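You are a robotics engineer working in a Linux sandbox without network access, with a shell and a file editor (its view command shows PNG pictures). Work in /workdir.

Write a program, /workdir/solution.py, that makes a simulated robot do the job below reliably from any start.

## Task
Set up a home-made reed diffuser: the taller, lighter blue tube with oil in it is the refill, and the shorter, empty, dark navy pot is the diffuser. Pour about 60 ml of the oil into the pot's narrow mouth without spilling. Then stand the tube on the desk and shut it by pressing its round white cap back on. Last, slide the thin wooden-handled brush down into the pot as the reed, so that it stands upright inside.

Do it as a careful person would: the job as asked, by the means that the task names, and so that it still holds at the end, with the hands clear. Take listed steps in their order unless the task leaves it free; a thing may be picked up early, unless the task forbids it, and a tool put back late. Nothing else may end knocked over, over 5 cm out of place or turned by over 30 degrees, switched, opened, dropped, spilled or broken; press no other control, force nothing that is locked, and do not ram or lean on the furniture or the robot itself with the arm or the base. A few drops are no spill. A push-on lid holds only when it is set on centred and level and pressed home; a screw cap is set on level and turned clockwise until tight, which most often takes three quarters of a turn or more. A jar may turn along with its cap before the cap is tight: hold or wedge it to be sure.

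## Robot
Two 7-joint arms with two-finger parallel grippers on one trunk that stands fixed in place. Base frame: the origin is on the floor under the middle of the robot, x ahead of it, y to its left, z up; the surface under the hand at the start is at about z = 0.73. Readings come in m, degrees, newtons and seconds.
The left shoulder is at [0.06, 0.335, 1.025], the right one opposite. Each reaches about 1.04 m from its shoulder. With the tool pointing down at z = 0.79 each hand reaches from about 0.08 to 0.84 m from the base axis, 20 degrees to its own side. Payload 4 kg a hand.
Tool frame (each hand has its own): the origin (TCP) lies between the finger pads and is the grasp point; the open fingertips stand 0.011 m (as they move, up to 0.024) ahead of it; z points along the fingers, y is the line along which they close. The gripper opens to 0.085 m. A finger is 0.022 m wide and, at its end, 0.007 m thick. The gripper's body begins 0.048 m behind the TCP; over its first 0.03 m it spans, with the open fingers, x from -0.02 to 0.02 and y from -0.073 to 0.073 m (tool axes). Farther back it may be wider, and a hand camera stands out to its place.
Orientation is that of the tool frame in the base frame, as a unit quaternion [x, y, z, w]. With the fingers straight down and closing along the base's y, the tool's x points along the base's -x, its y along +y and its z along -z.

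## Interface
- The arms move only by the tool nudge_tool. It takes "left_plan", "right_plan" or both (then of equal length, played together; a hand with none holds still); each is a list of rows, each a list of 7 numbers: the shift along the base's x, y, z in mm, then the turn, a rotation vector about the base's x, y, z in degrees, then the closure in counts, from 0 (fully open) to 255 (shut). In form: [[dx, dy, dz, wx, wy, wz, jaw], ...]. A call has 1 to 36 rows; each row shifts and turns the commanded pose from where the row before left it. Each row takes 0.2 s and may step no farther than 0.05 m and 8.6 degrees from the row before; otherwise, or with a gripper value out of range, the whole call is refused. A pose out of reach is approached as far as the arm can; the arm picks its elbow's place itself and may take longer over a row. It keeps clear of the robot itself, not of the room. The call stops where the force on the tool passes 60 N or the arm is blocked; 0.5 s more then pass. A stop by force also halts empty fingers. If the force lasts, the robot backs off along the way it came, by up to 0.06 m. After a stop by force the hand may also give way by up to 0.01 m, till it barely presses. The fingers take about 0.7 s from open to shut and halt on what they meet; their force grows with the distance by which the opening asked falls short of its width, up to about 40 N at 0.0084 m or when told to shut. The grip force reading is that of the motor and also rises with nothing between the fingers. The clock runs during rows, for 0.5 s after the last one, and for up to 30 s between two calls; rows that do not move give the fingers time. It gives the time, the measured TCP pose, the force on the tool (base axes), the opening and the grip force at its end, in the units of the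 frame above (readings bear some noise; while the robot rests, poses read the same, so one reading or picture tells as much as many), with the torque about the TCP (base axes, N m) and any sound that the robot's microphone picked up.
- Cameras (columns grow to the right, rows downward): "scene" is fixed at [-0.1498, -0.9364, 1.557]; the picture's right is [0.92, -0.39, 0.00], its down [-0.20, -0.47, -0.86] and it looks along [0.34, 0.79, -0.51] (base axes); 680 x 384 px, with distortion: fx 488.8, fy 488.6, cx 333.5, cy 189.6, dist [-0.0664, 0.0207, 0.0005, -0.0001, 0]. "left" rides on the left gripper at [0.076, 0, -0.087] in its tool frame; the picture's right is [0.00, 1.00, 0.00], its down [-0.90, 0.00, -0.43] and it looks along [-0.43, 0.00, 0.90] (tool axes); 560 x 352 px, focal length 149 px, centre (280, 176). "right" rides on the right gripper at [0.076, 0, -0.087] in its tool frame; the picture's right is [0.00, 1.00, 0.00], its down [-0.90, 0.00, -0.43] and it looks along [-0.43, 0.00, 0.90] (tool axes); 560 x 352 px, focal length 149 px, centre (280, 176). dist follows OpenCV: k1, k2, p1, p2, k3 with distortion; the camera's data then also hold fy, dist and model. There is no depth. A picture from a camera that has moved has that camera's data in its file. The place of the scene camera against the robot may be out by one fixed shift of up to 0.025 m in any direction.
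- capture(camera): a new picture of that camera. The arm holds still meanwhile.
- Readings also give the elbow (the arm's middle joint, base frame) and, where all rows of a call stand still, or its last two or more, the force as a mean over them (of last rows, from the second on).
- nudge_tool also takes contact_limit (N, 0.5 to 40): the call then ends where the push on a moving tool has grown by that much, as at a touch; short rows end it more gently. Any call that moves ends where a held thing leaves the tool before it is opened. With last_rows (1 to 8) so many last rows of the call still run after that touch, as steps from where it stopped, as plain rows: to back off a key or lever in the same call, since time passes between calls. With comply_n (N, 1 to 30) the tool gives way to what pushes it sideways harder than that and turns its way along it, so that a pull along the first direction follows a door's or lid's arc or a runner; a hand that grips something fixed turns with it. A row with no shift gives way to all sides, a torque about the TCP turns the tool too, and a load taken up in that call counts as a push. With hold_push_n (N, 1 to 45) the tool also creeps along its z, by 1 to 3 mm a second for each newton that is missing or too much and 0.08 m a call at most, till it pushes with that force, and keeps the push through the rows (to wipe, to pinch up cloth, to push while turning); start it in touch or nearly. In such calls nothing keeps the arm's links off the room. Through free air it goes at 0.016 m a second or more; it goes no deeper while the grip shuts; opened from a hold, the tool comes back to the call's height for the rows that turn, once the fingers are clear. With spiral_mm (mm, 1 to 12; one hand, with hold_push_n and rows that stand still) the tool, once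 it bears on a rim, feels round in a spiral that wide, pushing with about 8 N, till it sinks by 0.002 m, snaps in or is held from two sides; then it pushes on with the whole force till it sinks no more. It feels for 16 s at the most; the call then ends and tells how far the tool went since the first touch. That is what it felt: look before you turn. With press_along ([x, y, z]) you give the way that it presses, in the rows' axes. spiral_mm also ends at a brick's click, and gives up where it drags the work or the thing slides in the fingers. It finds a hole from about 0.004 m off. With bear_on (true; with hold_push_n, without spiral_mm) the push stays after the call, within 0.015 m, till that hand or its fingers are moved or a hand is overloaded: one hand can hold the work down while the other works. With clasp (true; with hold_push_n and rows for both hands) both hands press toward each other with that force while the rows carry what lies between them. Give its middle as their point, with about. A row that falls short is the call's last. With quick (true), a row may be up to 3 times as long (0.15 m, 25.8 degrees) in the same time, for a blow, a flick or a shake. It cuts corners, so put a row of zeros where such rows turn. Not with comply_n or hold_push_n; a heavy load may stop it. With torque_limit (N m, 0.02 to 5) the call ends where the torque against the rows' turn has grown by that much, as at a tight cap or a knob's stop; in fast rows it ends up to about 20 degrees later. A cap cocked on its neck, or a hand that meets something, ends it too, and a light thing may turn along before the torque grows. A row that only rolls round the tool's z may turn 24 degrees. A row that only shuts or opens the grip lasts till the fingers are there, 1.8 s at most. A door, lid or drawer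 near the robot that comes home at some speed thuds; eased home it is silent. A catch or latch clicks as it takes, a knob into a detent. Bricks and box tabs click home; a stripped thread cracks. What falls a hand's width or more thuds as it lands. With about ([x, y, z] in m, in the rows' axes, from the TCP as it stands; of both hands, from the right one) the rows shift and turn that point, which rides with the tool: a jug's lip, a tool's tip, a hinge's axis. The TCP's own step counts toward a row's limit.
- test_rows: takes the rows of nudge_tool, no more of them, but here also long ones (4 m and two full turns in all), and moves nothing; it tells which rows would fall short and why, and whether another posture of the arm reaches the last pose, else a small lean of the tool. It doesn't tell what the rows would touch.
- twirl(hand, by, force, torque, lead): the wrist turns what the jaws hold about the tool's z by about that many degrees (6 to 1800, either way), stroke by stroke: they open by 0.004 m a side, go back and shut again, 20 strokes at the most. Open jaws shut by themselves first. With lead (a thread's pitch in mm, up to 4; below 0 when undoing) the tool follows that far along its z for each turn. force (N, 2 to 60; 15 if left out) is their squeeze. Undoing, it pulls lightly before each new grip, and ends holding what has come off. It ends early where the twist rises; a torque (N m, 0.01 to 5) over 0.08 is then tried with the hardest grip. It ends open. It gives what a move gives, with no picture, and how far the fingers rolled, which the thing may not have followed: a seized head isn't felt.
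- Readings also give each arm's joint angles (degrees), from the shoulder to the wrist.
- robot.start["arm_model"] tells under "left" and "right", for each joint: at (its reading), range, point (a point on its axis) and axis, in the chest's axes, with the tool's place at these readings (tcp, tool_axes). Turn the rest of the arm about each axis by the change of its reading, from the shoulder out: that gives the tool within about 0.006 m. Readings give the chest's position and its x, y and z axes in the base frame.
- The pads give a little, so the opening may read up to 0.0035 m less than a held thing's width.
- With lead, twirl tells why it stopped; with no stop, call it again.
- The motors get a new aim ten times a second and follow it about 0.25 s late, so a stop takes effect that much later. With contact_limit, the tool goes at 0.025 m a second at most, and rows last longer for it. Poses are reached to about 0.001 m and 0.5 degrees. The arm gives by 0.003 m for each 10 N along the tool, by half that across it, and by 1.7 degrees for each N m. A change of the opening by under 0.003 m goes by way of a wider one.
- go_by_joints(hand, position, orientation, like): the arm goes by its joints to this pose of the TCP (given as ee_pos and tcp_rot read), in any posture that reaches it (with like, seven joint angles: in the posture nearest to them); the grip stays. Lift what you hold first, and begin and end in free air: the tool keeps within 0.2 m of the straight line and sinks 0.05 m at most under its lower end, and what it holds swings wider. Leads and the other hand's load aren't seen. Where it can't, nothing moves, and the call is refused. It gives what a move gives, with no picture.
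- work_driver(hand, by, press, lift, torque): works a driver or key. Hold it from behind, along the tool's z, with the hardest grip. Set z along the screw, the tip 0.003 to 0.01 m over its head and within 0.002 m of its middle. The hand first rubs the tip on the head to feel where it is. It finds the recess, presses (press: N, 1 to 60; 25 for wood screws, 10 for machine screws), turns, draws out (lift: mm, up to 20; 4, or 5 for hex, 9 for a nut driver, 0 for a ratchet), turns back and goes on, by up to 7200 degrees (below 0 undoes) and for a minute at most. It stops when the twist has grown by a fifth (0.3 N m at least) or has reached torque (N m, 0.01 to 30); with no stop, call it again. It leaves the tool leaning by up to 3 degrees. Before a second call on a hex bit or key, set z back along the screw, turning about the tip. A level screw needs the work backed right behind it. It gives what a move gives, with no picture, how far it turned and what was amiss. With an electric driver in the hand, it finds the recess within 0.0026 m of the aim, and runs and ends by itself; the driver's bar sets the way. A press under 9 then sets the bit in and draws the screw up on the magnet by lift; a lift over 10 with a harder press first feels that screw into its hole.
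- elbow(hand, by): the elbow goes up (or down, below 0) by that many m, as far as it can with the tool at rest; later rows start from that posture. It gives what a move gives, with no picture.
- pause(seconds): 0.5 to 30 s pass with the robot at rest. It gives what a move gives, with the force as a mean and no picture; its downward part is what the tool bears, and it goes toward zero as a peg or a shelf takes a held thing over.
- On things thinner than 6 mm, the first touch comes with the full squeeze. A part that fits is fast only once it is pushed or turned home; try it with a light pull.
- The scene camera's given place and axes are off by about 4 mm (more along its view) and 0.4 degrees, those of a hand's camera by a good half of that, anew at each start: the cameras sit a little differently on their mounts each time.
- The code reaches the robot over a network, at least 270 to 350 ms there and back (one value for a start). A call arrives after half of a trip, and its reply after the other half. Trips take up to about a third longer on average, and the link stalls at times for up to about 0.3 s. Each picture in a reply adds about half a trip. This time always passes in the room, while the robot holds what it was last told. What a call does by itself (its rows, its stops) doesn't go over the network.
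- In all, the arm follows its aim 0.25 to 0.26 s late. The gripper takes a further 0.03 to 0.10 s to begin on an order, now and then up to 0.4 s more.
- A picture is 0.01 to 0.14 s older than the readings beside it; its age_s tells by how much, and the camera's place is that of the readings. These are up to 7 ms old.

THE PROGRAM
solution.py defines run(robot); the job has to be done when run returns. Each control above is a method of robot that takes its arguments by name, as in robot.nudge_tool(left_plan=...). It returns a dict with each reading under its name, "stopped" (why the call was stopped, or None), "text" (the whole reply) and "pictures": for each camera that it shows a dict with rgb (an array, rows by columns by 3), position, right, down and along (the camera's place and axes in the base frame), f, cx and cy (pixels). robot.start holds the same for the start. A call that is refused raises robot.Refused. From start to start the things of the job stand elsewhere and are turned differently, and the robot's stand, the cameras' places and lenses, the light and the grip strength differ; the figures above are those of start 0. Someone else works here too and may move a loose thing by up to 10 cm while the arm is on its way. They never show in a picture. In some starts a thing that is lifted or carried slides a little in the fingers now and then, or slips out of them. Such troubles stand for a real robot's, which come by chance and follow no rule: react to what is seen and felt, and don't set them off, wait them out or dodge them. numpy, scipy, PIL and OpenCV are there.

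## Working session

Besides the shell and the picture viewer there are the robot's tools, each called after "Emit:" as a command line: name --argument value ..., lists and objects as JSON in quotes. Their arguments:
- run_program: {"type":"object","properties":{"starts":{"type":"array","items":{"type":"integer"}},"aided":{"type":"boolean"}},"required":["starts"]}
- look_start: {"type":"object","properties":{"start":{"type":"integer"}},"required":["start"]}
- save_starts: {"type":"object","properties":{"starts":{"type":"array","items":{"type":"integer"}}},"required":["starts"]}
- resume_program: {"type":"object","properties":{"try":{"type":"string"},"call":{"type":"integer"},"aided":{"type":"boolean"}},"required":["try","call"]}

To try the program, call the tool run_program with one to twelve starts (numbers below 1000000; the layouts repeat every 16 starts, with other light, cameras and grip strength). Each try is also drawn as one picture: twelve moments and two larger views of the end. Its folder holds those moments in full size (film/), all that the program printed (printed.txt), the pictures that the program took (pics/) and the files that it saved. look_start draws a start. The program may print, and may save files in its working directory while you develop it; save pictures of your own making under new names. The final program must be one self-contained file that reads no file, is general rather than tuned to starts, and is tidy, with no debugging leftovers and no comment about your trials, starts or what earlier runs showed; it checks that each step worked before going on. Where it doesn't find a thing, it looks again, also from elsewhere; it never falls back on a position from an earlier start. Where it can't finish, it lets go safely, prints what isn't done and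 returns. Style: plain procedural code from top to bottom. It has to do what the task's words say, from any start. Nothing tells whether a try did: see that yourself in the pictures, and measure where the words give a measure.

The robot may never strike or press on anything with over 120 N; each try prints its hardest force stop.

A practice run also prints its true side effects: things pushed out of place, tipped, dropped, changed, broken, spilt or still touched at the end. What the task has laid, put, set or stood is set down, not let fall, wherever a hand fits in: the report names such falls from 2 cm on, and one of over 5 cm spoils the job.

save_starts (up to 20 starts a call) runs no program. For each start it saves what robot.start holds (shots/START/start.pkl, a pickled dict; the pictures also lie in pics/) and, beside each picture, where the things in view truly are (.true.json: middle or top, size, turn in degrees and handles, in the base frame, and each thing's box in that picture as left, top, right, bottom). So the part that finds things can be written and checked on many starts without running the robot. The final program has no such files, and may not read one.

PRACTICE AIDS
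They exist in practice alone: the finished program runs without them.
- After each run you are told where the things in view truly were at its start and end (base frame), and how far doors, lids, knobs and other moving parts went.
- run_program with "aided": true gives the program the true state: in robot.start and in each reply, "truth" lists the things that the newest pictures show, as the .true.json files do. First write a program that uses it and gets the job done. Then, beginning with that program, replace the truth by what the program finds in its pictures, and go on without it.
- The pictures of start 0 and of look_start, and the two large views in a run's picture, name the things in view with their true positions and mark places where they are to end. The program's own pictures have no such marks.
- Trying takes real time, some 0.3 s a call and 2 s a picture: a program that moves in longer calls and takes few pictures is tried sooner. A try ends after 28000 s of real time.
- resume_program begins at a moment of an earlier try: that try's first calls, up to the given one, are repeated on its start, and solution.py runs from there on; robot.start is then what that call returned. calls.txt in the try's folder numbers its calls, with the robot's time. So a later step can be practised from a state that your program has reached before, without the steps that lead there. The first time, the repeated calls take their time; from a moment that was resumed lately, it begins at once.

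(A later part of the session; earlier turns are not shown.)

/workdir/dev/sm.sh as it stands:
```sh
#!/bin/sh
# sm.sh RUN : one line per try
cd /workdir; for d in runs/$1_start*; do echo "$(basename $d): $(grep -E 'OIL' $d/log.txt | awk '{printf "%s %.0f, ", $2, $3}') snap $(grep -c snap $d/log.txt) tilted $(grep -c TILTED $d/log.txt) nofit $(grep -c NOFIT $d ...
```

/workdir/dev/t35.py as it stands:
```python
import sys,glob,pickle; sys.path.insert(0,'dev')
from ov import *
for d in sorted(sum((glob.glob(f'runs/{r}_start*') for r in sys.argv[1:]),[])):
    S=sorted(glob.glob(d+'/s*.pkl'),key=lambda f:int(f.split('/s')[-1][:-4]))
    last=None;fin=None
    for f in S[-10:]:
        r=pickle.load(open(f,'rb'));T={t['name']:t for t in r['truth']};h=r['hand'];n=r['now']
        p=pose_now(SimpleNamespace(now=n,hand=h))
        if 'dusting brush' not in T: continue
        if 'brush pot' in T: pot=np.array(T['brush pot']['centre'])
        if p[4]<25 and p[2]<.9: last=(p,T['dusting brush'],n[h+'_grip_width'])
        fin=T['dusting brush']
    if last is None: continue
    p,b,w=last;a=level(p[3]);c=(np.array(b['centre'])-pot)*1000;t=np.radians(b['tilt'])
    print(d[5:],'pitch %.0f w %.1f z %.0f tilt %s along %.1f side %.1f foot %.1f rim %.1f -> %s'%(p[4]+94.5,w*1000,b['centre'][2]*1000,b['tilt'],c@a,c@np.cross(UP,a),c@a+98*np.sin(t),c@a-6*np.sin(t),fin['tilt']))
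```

Emit:
run_program --starts '[71,73,76,80,84,85,86,87,88,74]' --aided true

```text
start 71: the program ran to its end; ended at 524 s after 223 calls; force stops 0; side effects: none; picture: runs/041_start71/film.png
truly, at the start (base frame, m): ball tube middle [0.447, -0.066, 0.797], turned -112.0 degrees; brush pot middle [0.481, 0.093, 0.785], turned -67.0 degrees; dusting brush middle [0.45, -0.222, 0.734], turned -180.0 degrees; brush pot top [0.481, 0.093, 0.736], turned -67.0 degrees; ball tube cap middle [0.4, -0.15, 0.741], turned 180.0 degrees; sponge middle [0.595, 0.13, 0.746]; table tennis ball middle [0.635, -0.18, 0.754], turned 179.0 degrees; table tennis ball middle [0.62, -0.115, 0.754], turned -15.0 degrees; mug middle [0.62, 0.3, 0.777], turned -140.0 degrees; table tennis ball middle [0.648, -0.07, 0.754], turned -112.0 degrees; usb stick middle [0.636, -0.325, 0.734], turned -110.0 degrees; ball tray middle [0.66, -0.13, 0.746], turned 180.0 degrees; cracked ball middle [0.696, -0.197, 0.751], turned -83.0 degrees; table tennis ball middle [0.69, -0.125, 0.754], turned 82.0 degrees
truly, at the end (base frame, m): ball tube middle [0.377, -0.007, 0.797], turned -113.0 degrees; brush pot middle [0.481, 0.093, 0.785], turned -67.0 degrees; dusting brush middle [0.484, 0.074, 0.834], turned -167.0 degrees; brush pot top [0.481, 0.093, 0.736], turned -67.0 degrees; mug middle [0.62, 0.3, 0.777], turned -140.0 degrees; table tennis ball middle [0.635, -0.18, 0.754], turned 179.0 degrees; usb stick middle [0.636, -0.325, 0.734], turned -110.0 degrees; cracked ball middle [0.696, -0.197, 0.751], turned -83.0 degrees; sponge middle [0.595, 0.13, 0.746]; table tennis ball middle [0.62, -0.115, 0.754], turned -15.0 degrees; ball tube cap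 middle [0.377, -0.007, 0.868], turned 180.0 degrees; table tennis ball middle [0.69, -0.125, 0.754], turned 82.0 degrees; ball tray middle [0.66, -0.13, 0.746], turned 180.0 degrees; table tennis ball middle [0.648, -0.07, 0.754], turned -112.0 degrees; table tennis ball middle [0.7, -0.065, 0.754], turned 151.0 degrees
While bringing the brush to the pot: a move was stopped in row 7 (right hand): the held thing left the tool; the commanded pose is now the measured one.
While standing the brush in the pot: the brush does not stand in the pot.
While bringing the brush to the pot: the brush droops in the fingers.
While getting clear: the brush did not get down to the desk.
While standing the brush in the pot: the brush does not stand in the pot.

start 73: the program ran to its end; ended at 336 s after 138 calls; force stops 0; side effects: none; picture: runs/041_start73/film.png
truly, at the start (base frame, m): ball tube middle [0.456, -0.059, 0.797], turned -24.0 degrees; brush pot middle [0.567, -0.033, 0.785], turned -17.0 degrees; dusting brush middle [0.45, -0.272, 0.734], turned -180.0 degrees; brush pot top [0.567, -0.033, 0.736], turned -17.0 degrees; sponge middle [0.595, 0.08, 0.746]; plastic tub middle [0.867, -0.038, 0.956], turned 180.0 degrees; mug middle [0.62, 0.25, 0.777], turned -140.0 degrees; table tennis ball middle [0.648, -0.12, 0.754], turned -112.0 degrees; table tennis ball middle [0.7, -0.115, 0.754], turned 151.0 degrees; table tennis ball middle [0.62, -0.165, 0.754], turned -15.0 degrees; wooden riser middle [0.867, -0.038, 0.809], turned 180.0 degrees; table tennis ball middle [0.69, -0.175, 0.754], turned 82.0 degrees; ball tray middle [0.66, -0.18, 0.746], turned 180.0 degrees; ball tube cap middle [0.4, -0.2, 0.741], turned 180.0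 degrees; table tennis ball middle [0.635, -0.23, 0.754], turned 179.0 degrees
truly, at the end (base frame, m): ball tube middle [0.436, -0.006, 0.797], turned -24.0 degrees; brush pot middle [0.567, -0.033, 0.785], turned -17.0 degrees; dusting brush middle [0.567, -0.053, 0.834], turned -180.0 degrees; brush pot top [0.567, -0.033, 0.736], turned -17.0 degrees; mug middle [0.62, 0.25, 0.777], turned -140.0 degrees; table tennis ball middle [0.635, -0.23, 0.754], turned 179.0 degrees; table tennis ball middle [0.62, -0.165, 0.754], turned -15.0 degrees; cracked ball middle [0.696, -0.247, 0.751], turned -83.0 degrees; usb stick middle [0.636, -0.375, 0.734], turned -110.0 degrees; ball tube cap middle [0.436, -0.006, 0.868], turned -180.0 degrees; table tennis ball middle [0.69, -0.175, 0.754], turned 82.0 degrees; ball tray middle [0.66, -0.18, 0.746], turned 180.0 degrees; table tennis ball middle [0.648, -0.12, 0.754], turned -112.0 degrees; sponge middle [0.595, 0.08, 0.746]; table tennis ball middle [0.7, -0.115, 0.754], turned 151.0 degrees; plastic tub middle [0.867, -0.038, 0.956], turned 180.0 degrees

start 76: the program ran to its end; ended at 704 s after 297 calls; force stops 0; side effects: none; picture: runs/041_start76/film.png
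truly, at the start (base frame, m): ball tube middle [0.495, -0.145, 0.797], turned -85.0 degrees; brush pot middle [0.364, -0.116, 0.785], turned -39.0 degrees; dusting brush middle [0.4, -0.272, 0.734], turned -180.0 degrees; brush pot top [0.364, -0.116, 0.736], turned -39.0 degrees; plastic tub middle [0.817, -0.038, 0.956], turned -180.0 degrees; table tennis ball middle [0.598, -0.12, 0.754], turned -112.0 degrees; sponge middle [0.545, 0.08, 0.746]; table tennis ball middle [0.65, -0.115, 0.754], turned 151.0 degrees; table tennis ball middle [0.57, -0.165, 0.754], turned -15.0 degrees; wooden riser middle [0.817, -0.038, 0.809], turned -180.0 degrees; table tennis ball middle [0.64, -0.175, 0.754], turned 82.0 degrees; ball tray middle [0.61, -0.18, 0.746], turned -180.0 degrees; table tennis ball middle [0.585, -0.23, 0.754], turned 179.0 degrees; cracked ball middle [0.646, -0.247, 0.751], turned -83.0 degrees; mug middle [0.57, 0.25, 0.777], turned -140.0 degrees; ball tube cap middle [0.35, -0.2, 0.741], turned 180.0 degrees
truly, at the end (base frame, m): ball tube middle [0.501, -0.096, 0.797], turned -84.0 degrees; brush pot middle [0.364, -0.116, 0.785], turned -39.0 degrees; dusting brush middle [0.37, -0.13, 0.828], turned -166.0 degrees; brush pot top [0.364, -0.116, 0.736], turned -39.0 degrees; ball tube cap middle [0.501, -0.096, 0.868], turned 174.0 degrees; mug middle [0.57, 0.25, 0.777], turned -140.0 degrees; table tennis ball middle [0.585, -0.23, 0.754], turned 179.0 degrees; cracked ball middle [0.646, -0.247, 0.751], turned -83.0 degrees; table tennis ball middle [0.57, -0.165, 0.754], turned -15.0 degrees; usb stick middle [0.586, -0.375, 0.734], turned -110.0 degrees; table tennis ball middle [0.64, -0.175, 0.754], turned 82.0 degrees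; ball tray middle [0.61, -0.18, 0.746], turned -180.0 degrees; table tennis ball middle [0.598, -0.12, 0.754], turned -112.0 degrees; table tennis ball middle [0.65, -0.115, 0.754], turned 151.0 degrees; sponge middle [0.545, 0.08, 0.746]
While capping the tube: the cap has slipped in the fingers.
While bringing the brush to the pot: a move was stopped in row 7 (right hand): the held thing left the tool; the commanded pose is now the measured one.
While standing the brush in the pot: the brush does not stand in the pot.
While bringing the brush to the pot: the brush droops in the fingers.
While standing the brush in the pot: the brush does not stand in the pot.
While bringing the brush to the pot: a move was stopped in row 7 (right hand): the held thing left the tool; the commanded pose is now the measured one.
While standing the brush in the pot: the brush does not stand in the pot.

start 80: the program ran to its end; ended at 401 s after 150 calls; force stops 0; side effects: none; picture: runs/041_start80/film.png
truly, at the start (base frame, m): ball tube middle [0.44, -0.068, 0.797], turned 120.0 degrees; brush pot middle [0.303, 0.355, 0.785], turned -98.0 degrees; dusting brush middle [0.4, -0.222, 0.734], turned -180.0 degrees; brush pot top [0.303, 0.355, 0.736], turned -98.0 degrees; ball tube cap middle [0.35, -0.15, 0.741], turned 180.0 degrees; table tennis ball middle [0.57, -0.115, 0.754], turned -15.0 degrees; table tennis ball middle [0.585, -0.18, 0.754], turned 179.0 degrees; table tennis ball middle [0.598, -0.07, 0.754], turned -112.0 degrees; ball tray middle [0.61, -0.13, 0.746], turned 180.0 degrees; table tennis ball middle [0.64, -0.125, 0.754], turned 82.0 degrees; cracked ball middle [0.646, -0.197, 0.751], turned -83.0 degrees; table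 tennis ball middle [0.65, -0.065, 0.754], turned 151.0 degrees; usb stick middle [0.586, -0.325, 0.734], turned -110.0 degrees; plastic tub middle [0.817, 0.012, 0.956], turned 180.0 degrees
truly, at the end (base frame, m): ball tube middle [0.476, -0.017, 0.797], turned 120.0 degrees; brush pot middle [0.303, 0.355, 0.785], turned -98.0 degrees; dusting brush middle [0.299, 0.336, 0.833], turned 166.0 degrees; brush pot top [0.303, 0.355, 0.736], turned -98.0 degrees; mug middle [0.57, 0.3, 0.777], turned -140.0 degrees; table tennis ball middle [0.585, -0.18, 0.754], turned 179.0 degrees; ball tube cap middle [0.476, -0.017, 0.868], turned -180.0 degrees; usb stick middle [0.586, -0.325, 0.734], turned -110.0 degrees; cracked ball middle [0.646, -0.197, 0.751], turned -83.0 degrees; table tennis ball middle [0.57, -0.115, 0.754], turned -15.0 degrees; sponge middle [0.545, 0.13, 0.746]; table tennis ball middle [0.64, -0.125, 0.754], turned 82.0 degrees; ball tray middle [0.61, -0.13, 0.746], turned 180.0 degrees; table tennis ball middle [0.598, -0.07, 0.754], turned -112.0 degrees; plastic tub middle [0.817, 0.012, 0.956], turned 180.0 degrees; table tennis ball middle [0.65, -0.065, 0.754], turned 151.0 degrees
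truly, parts that move: top pedestal drawer slides from 0 (shut) to 455 (open) mm: 0 at the start, 0 to 0 on the way, 0 at the end

start 84: the program ran to its end; ended at 538 s after 214 calls; force stops 0; side effects: none; picture: runs/041_start84/film.png
truly, at the start (base frame, m): ball tube middle [0.454, -0.153, 0.797], turned 92.0 degrees; brush pot middle [0.322, 0.301, 0.785], turned 2.0 degrees; dusting brush middle [0.4, -0.272, 0.734], turned -180.0 degrees; brush pot top [0.322, 0.301, 0.736], turned 2.0 degrees; sponge middle [0.545, 0.08, 0.746]; mug middle [0.57, 0.25, 0.777], turned -140.0 degrees; ball tube cap middle [0.35, -0.2, 0.741], turned 180.0 degrees; table tennis ball middle [0.57, -0.165, 0.754], turned -15.0 degrees; table tennis ball middle [0.585, -0.23, 0.754], turned 179.0 degrees; table tennis ball middle [0.598, -0.12, 0.754], turned -112.0 degrees; plastic tub middle [0.817, -0.038, 0.956], turned 180.0 degrees; table tennis ball middle [0.64, -0.175, 0.754], turned 82.0 degrees; ball tray middle [0.61, -0.18, 0.746], turned 180.0 degrees
truly, at the end (base frame, m): ball tube middle [0.465, -0.051, 0.797], turned 97.0 degrees; brush pot middle [0.322, 0.301, 0.785], turned 2.0 degrees; dusting brush middle [0.321, 0.286, 0.828], turned -179.0 degrees; brush pot top [0.322, 0.301, 0.736], turned 2.0 degrees; mug middle [0.57, 0.25, 0.777], turned -140.0 degrees; ball tube cap middle [0.465, -0.05, 0.869], turned -180.0 degrees; table tennis ball middle [0.585, -0.23, 0.754], turned 179.0 degrees; cracked ball middle [0.646, -0.247, 0.751], turned -83.0 degrees; table tennis ball middle [0.57, -0.165, 0.754], turned -15.0 degrees; usb stick middle [0.586, -0.375, 0.734], turned -110.0 degrees; table tennis ball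 middle [0.64, -0.175, 0.754], turned 82.0 degrees; ball tray middle [0.61, -0.18, 0.746], turned 180.0 degrees; table tennis ball middle [0.598, -0.12, 0.754], turned -112.0 degrees; table tennis ball middle [0.65, -0.115, 0.754], turned 151.0 degrees; sponge middle [0.545, 0.08, 0.746]
While pouring the oil and standing the tube on the desk: the tube has slipped in the fingers.
While bringing the brush to the pot: a move was stopped in row 5 (left hand): the held thing left the tool; the commanded pose is now the measured one.
While standing the brush in the pot: the brush does not stand in the pot.

start 85: the program ran to its end; ended at 430 s after 174 calls; force stops 0; side effects: none; picture: runs/041_start85/film.png
truly, at the start (base frame, m): ball tube middle [0.417, -0.045, 0.797], turned -155.0 degrees; brush pot middle [0.52, 0.017, 0.785], turned 85.0 degrees; dusting brush middle [0.4, -0.222, 0.734], turned -180.0 degrees; brush pot top [0.52, 0.017, 0.736], turned 85.0 degrees; sponge middle [0.545, 0.13, 0.746]; table tennis ball middle [0.585, -0.18, 0.754], turned 179.0 degrees; usb stick middle [0.586, -0.325, 0.734], turned -110.0 degrees; table tennis ball middle [0.598, -0.07, 0.754], turned -112.0 degrees; table tennis ball middle [0.57, -0.115, 0.754], turned -15.0 degrees; ball tube cap middle [0.35, -0.15, 0.741], turned 180.0 degrees; cracked ball middle [0.646, -0.197, 0.751], turned -83.0 degrees; plastic tub middle [0.817, 0.012, 0.956], turned 180.0 degrees; mug middle [0.57, 0.3, 0.777], turned -140.0 degrees; table tennis ball middle [0.65, -0.065, 0.754], turned 151.0 degrees; table tennis ball middle [0.64, -0.125, 0.754], turned 82.0 degrees; ball tray middle [0.61, -0.13, 0.746], turned 180.0 degrees
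truly, at the end (base frame, m): ball tube middle [0.373, 0.015, 0.797], turned -157.0 degrees; brush pot middle [0.52, 0.017, 0.785], turned 85.0 degrees; dusting brush middle [0.519, -0.003, 0.833], turned -179.0 degrees; brush pot top [0.52, 0.017, 0.736], turned 85.0 degrees; mug middle [0.57, 0.3, 0.777], turned -140.0 degrees; table tennis ball middle [0.585, -0.18, 0.754], turned 179.0 degrees; usb stick middle [0.586, -0.325, 0.734], turned -110.0 degrees; cracked ball middle [0.646, -0.197, 0.751], turned -83.0 degrees; table tennis ball middle [0.57, -0.115, 0.754], turned -15.0 degrees; sponge middle [0.545, 0.13, 0.746]; table tennis ball middle [0.64, -0.125, 0.754], turned 82.0 degrees; ball tube cap middle [0.373, 0.015, 0.868], turned 180.0 degrees; ball tray middle [0.61, -0.13, 0.746], turned 180.0 degrees; table tennis ball middle [0.598, -0.07, 0.754], turned -112.0 degrees; table tennis ball middle [0.65, -0.065, 0.754], turned 151.0 degrees
While bringing the brush to the pot: a move was stopped in row 7 (right hand): the held thing left the tool; the commanded pose is now the measured one.
While standing the brush in the pot: the brush does not stand in the pot.

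start 86: the program ran to its end; ended at 346 s after 136 calls; force stops 0; side effects: none; picture: runs/041_start86/film.png
truly, at the start (base frame, m): ball tube middle [0.376, -0.015, 0.797], turned 63.0 degrees; brush pot middle [0.279, 0.028, 0.785], turned 151.0 degrees; dusting brush middle [0.4, -0.222, 0.734], turned -180.0 degrees; brush pot top [0.279, 0.028, 0.736], turned 151.0 degrees; sponge middle [0.545, 0.13, 0.746]; ball tube cap middle [0.35, -0.15, 0.741], turned 180.0 degrees; plastic tub middle [0.817, 0.012, 0.956], turned -180.0 degrees; mug middle [0.57, 0.3, 0.777], turned -140.0 degrees; table tennis ball middle [0.585, -0.18, 0.754], turned 179.0 degrees; table tennis ball middle [0.57, -0.115, 0.754], turned -15.0 degrees; table tennis ball middle [0.598, -0.07, 0.754], turned -112.0 degrees; usb stick middle [0.586, -0.325, 0.734], turned -110.0 degrees
truly, at the end (base frame, m): ball tube middle [0.419, 0.016, 0.797], turned 63.0 degrees; brush pot middle [0.279, 0.028, 0.785], turned 151.0 degrees; dusting brush middle [0.289, 0.012, 0.833], turned -150.0 degrees; brush pot top [0.279, 0.028, 0.736], turned 151.0 degrees; mug middle [0.57, 0.3, 0.777], turned -140.0 degrees; table tennis ball middle [0.585, -0.18, 0.754], turned 179.0 degrees; usb stick middle [0.586, -0.325, 0.734], turned -110.0 degrees; cracked ball middle [0.646, -0.197, 0.751], turned -83.0 degrees; ball tube cap middle [0.419, 0.016, 0.868], turned 180.0 degrees; sponge middle [0.545, 0.13, 0.746]; table tennis ball middle [0.57, -0.115, 0.754], turned -15.0 degrees; table tennis ball middle [0.64, -0.125, 0.754], turned 82.0 degrees; ball tray middle [0.61, -0.13, 0.746], turned -180.0 degrees; table tennis ball middle [0.598, -0.07,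 0.754], turned -112.0 degrees; plastic tub middle [0.817, 0.012, 0.956], turned -180.0 degrees; table tennis ball middle [0.65, -0.065, 0.754], turned 151.0 degrees
truly, parts that move: top pedestal drawer slides from 0 (shut) to 455 (open) mm: 0 at the start, 0 to 0 on the way, 0 at the end

start 87: the program ran to its end; ended at 545 s after 228 calls; force stops 0; side effects: none; picture: runs/041_start87/film.png
truly, at the start (base frame, m): ball tube middle [0.447, -0.066, 0.797], turned -112.0 degrees; brush pot middle [0.481, 0.093, 0.785], turned -67.0 degrees; dusting brush middle [0.45, -0.222, 0.734], turned -180.0 degrees; brush pot top [0.481, 0.093, 0.736], turned -67.0 degrees; sponge middle [0.595, 0.13, 0.746]; ball tube cap middle [0.4, -0.15, 0.741], turned 180.0 degrees; mug middle [0.62, 0.3, 0.777], turned -140.0 degrees
truly, at the end (base frame, m): ball tube middle [0.394, -0.011, 0.797], turned -112.0 degrees; brush pot middle [0.481, 0.093, 0.785], turned -67.0 degrees; dusting brush middle [0.491, 0.076, 0.833], turned -149.0 degrees; brush pot top [0.481, 0.093, 0.736], turned -67.0 degrees; mug middle [0.62, 0.3, 0.777], turned -140.0 degrees; usb stick middle [0.636, -0.325, 0.734], turned -110.0 degrees; table tennis ball middle [0.635, -0.18, 0.754], turned 179.0 degrees; cracked ball middle [0.696, -0.197, 0.751], turned -83.0 degrees; ball tube cap middle [0.394, -0.011, 0.868], turned 180.0 degrees; sponge middle [0.595, 0.13, 0.746]; table tennis ball middle [0.62, -0.115, 0.754], turned -15.0 degrees; table tennis ball middle [0.69, -0.125, 0.754], turned 82.0 degrees; ball tray middle [0.66, -0.13, 0.746], turned 180.0 degrees; table tennis ball middle [0.648, -0.07, 0.754], turned -112.0 degrees; table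 tennis ball middle [0.7, -0.065, 0.754], turned 151.0 degrees
While bringing the brush to the pot: the brush has missed the pot.
While standing the brush in the pot: the brush does not stand in the pot.
While bringing the brush to the pot: the fingers missed the brush.
While standing the brush in the pot: the brush does not stand in the pot.

start 88: the program ran to its end; ended at 435 s after 174 calls; force stops 0; side effects: none; picture: runs/041_start88/film.png
truly, at the start (base frame, m): ball tube middle [0.457, -0.074, 0.797], turned 124.0 degrees; brush pot middle [0.409, 0.01, 0.785], turned 139.0 degrees; dusting brush middle [0.4, -0.222, 0.734], turned -180.0 degrees; brush pot top [0.409, 0.01, 0.736], turned 139.0 degrees; plastic tub middle [0.817, 0.012, 0.956], turned 180.0 degrees; sponge middle [0.545, 0.13, 0.746]; wooden riser middle [0.817, 0.012, 0.809], turned 180.0 degrees; table tennis ball middle [0.598, -0.07, 0.754], turned -112.0 degrees; table tennis ball middle [0.65, -0.065, 0.754], turned 151.0 degrees; usb stick middle [0.586, -0.325, 0.734], turned -110.0 degrees; table tennis ball middle [0.57, -0.115, 0.754], turned -15.0 degrees; table tennis ball middle [0.585, -0.18, 0.754], turned 179.0 degrees; ball tube cap middle [0.35, -0.15, 0.741], turned 180.0 degrees; table tennis ball middle [0.64, -0.125, 0.754], turned 82.0 degrees; mug middle [0.57, 0.3, 0.777], turned -140.0 degrees; cracked ball middle [0.646, -0.197, 0.751], turned -83.0 degrees
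truly, at the end (base frame, m): ball tube middle [0.529, 0.006, 0.797], turned 126.0 degrees; brush pot middle [0.409, 0.01, 0.785], turned 139.0 degrees; dusting brush middle [0.414, -0.009, 0.833], turned -165.0 degrees; brush pot top [0.409, 0.01, 0.736], turned 139.0 degrees; mug middle [0.57, 0.3, 0.777], turned -140.0 degrees; table tennis ball middle [0.585, -0.18, 0.754], turned 179.0 degrees; usb stick middle [0.586, -0.325, 0.734], turned -110.0 degrees; ball tube cap middle [0.529, 0.006, 0.868], turned -180.0 degrees; cracked ball middle [0.646, -0.197, 0.751], turned -83.0 degrees; sponge middle [0.545, 0.13, 0.746]; table tennis ball middle [0.57, -0.115, 0.754], turned -15.0 degrees; table tennis ball middle [0.64, -0.125, 0.754], turned 82.0 degrees; ball tray middle [0.61, -0.13, 0.746], turned 180.0 degrees; table tennis ball middle [0.598, -0.07, 0.754], turned -112.0 degrees; table tennis ball middle [0.65, -0.065, 0.754], turned 151.0 degrees
While bringing the brush to the pot: the fingers missed the brush.
While standing the brush in the pot: the brush does not stand in the pot.

start 74: the program ran to its end; ended at 362 s after 138 calls; force stops 0; side effects: none; picture: runs/041_start74/film.png
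truly, at the start (base frame, m): ball tube middle [0.398, -0.071, 0.797], turned 34.0 degrees; brush pot middle [0.34, 0.163, 0.785], turned 102.0 degrees; dusting brush middle [0.4, -0.222, 0.734], turned -180.0 degrees; brush pot top [0.34, 0.163, 0.736], turned 102.0 degrees; ball tube cap middle [0.35, -0.15, 0.741], turned 180.0 degrees; table tennis ball middle [0.585, -0.18, 0.754], turned 179.0 degrees; table tennis ball middle [0.57, -0.115, 0.754], turned -15.0 degrees; table tennis ball middle [0.598, -0.07, 0.754], turned -112.0 degrees; ball tray middle [0.61, -0.13, 0.746], turned 180.0 degrees; cracked ball middle [0.646, -0.197, 0.751], turned -83.0 degrees; table tennis ball middle [0.64, -0.125, 0.754], turned 82.0 degrees; usb stick middle [0.586, -0.325, 0.734], turned -110.0 degrees; table tennis ball middle [0.65, -0.065, 0.754], turned 151.0 degrees
truly, at the end (base frame, m): ball tube middle [0.396, 0.018, 0.797], turned 34.0 degrees; brush pot middle [0.34, 0.163, 0.785], turned 102.0 degrees; dusting brush middle [0.331, 0.145, 0.834], turned 149.0 degrees; brush pot top [0.34, 0.163, 0.736], turned 102.0 degrees; mug middle [0.57, 0.3, 0.777], turned -140.0 degrees; table tennis ball middle [0.585, -0.18, 0.754], turned 179.0 degrees; usb stick middle [0.586, -0.325, 0.734], turned -110.0 degrees; cracked ball middle [0.646, -0.197, 0.751], turned -83.0 degrees; ball tube cap middle [0.396, 0.018, 0.868], turned 180.0 degrees; sponge middle [0.545, 0.13, 0.746]; table tennis ball middle [0.57, -0.115, 0.754], turned -15.0 degrees; table tennis ball middle [0.64, -0.125, 0.754], turned 82.0 degrees; ball tray middle [0.61, -0.13, 0.746], turned 180.0 degrees; table tennis ball middle [0.598, -0.07, 0.754], turned -112.0 degrees; plastic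 tub middle [0.817, 0.012, 0.956], turned 180.0 degrees; table tennis ball middle [0.65, -0.065, 0.754], turned 151.0 degrees
truly, parts that move: top pedestal drawer slides from 0 (shut) to 455 (open) mm: 0 at the start, 0 to 0 on the way, 0 at the end
```

```bash
cd /workdir && ls && python dev/t35.py 041; dev/sm.sh 041
```

```text
dev
dev_bak017
dev_bak019
dev_bak022
dev_bak025
dev_bak031
dev_bak038
pics
runs
shots
solution.py
start0
041_start71 pitch 101 w 17.8 z 834 tilt 4 along -15.3 side 1.0 foot -8.4 rim -15.7 -> 6
041_start73 pitch 102 w 18.1 z 834 tilt 3 along -17.0 side -1.0 foot -11.9 rim -17.3 -> 5
041_start74 pitch 96 w 17.9 z 834 tilt 3 along -16.5 side -1.4 foot -11.4 rim -16.8 -> 5
041_start76 pitch 96 w 17.8 z 833 tilt 10 along -5.6 side -1.6 foot 11.4 rim -6.6 -> 21
041_start80 pitch 102 w 18.0 z 834 tilt 3 along -12.4 side -0.3 foot -7.2 rim -12.7 -> 8
041_start84 pitch 96 w 18.3 z 833 tilt 9 along -8.0 side -0.0 foot 7.3 rim -8.9 -> 21
041_start85 pitch 101 w 17.9 z 834 tilt 4 along -15.0 side 1.0 foot -8.2 rim -15.4 -> 7
041_start86 pitch 101 w 18.2 z 834 tilt 4 along -12.5 side 0.3 foot -5.7 rim -12.9 -> 8
041_start87 pitch 101 w 17.8 z 834 tilt 4 along -13.0 side -0.6 foot -6.2 rim -13.4 -> 8
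041_start88 pitch 101 w 17.8 z 834 tilt 4 along -13.6 side -0.5 foot -6.8 rim -14.0 -> 9
041_start71: tube 152, pot 59, tube 93, est 59,  snap 1 tilted 0 nofit 1 reed 0.00 0.70 0.00 0.00 0.00 0.67 0.00 0.05 1.00 0.99 1.00 1.00  ways 1.21 0.64 1.49 1.36 1.39 
041_start73: tube 151, pot 55, tube 95, est 56,  snap 1 tilted 0 nofit 0 reed 0.97 0.98 0.99 1.00  ways 1.15 0.79 1.87 
041_start74: tube 152, pot 60, tube 96, est 60,  snap 1 tilted 0 nofit 0 reed 1.00 1.00 0.77 0.84  ways 1.11 0.58 3.29 
041_start76: tube 152, pot 59, tube 95, est 58,  snap 1 tilted 0 nofit 0 reed 0.15 0.11 0.40 0.69 0.20 0.01 0.37 0.55 0.21 0.00 0.34 0.52 0.89 1.00 0.99 0.54  ways 4.60 7.06 2.97 1.69 1.87 1.80 1.87 
041_start80: tube 152, pot 60, tube 91, est 60,  snap 1 tilted 0 nofit 0 reed 0.96 0.87 0.86 0.92  ways 3.43 0.63 1.79 
041_start84: tube 152, pot 65, tube 92, est 60,  snap 1 tilted 0 nofit 0 reed 0.22 0.16 0.23 0.25 0.72 0.92 0.97 0.99  ways 1.78 1.96 0.85 1.70 1.76 
041_start85: tube 152, pot 56, tube 94, est 58,  snap 1 tilted 0 nofit 0 reed 0.00 0.04 0.00 0.00 0.99 0.99 1.00 1.00  ways 1.42 0.97 2.19 2.41 
041_start86: tube 152, pot 62, tube 94, est 60,  snap 1 tilted 0 nofit 0 reed 1.00 1.00 1.00 0.98  ways 2.03 0.65 3.31 
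041_start87: tube 152, pot 60, tube 94, est 60,  snap 1 tilted 0 nofit 0 reed 0.00 0.67 0.00 0.06 0.00 0.60 0.00 0.05 1.00 1.00 1.00 0.99  ways 1.17 0.74 2.33 2.38 1.86 
041_start88: tube 152, pot 62, tube 96, est 60,  snap 1 tilted 0 nofit 0 reed 0.00 0.00 0.34 0.00 0.99 1.00 0.99 0.99  ways 6.48 0.71 2.04 1.77 
```

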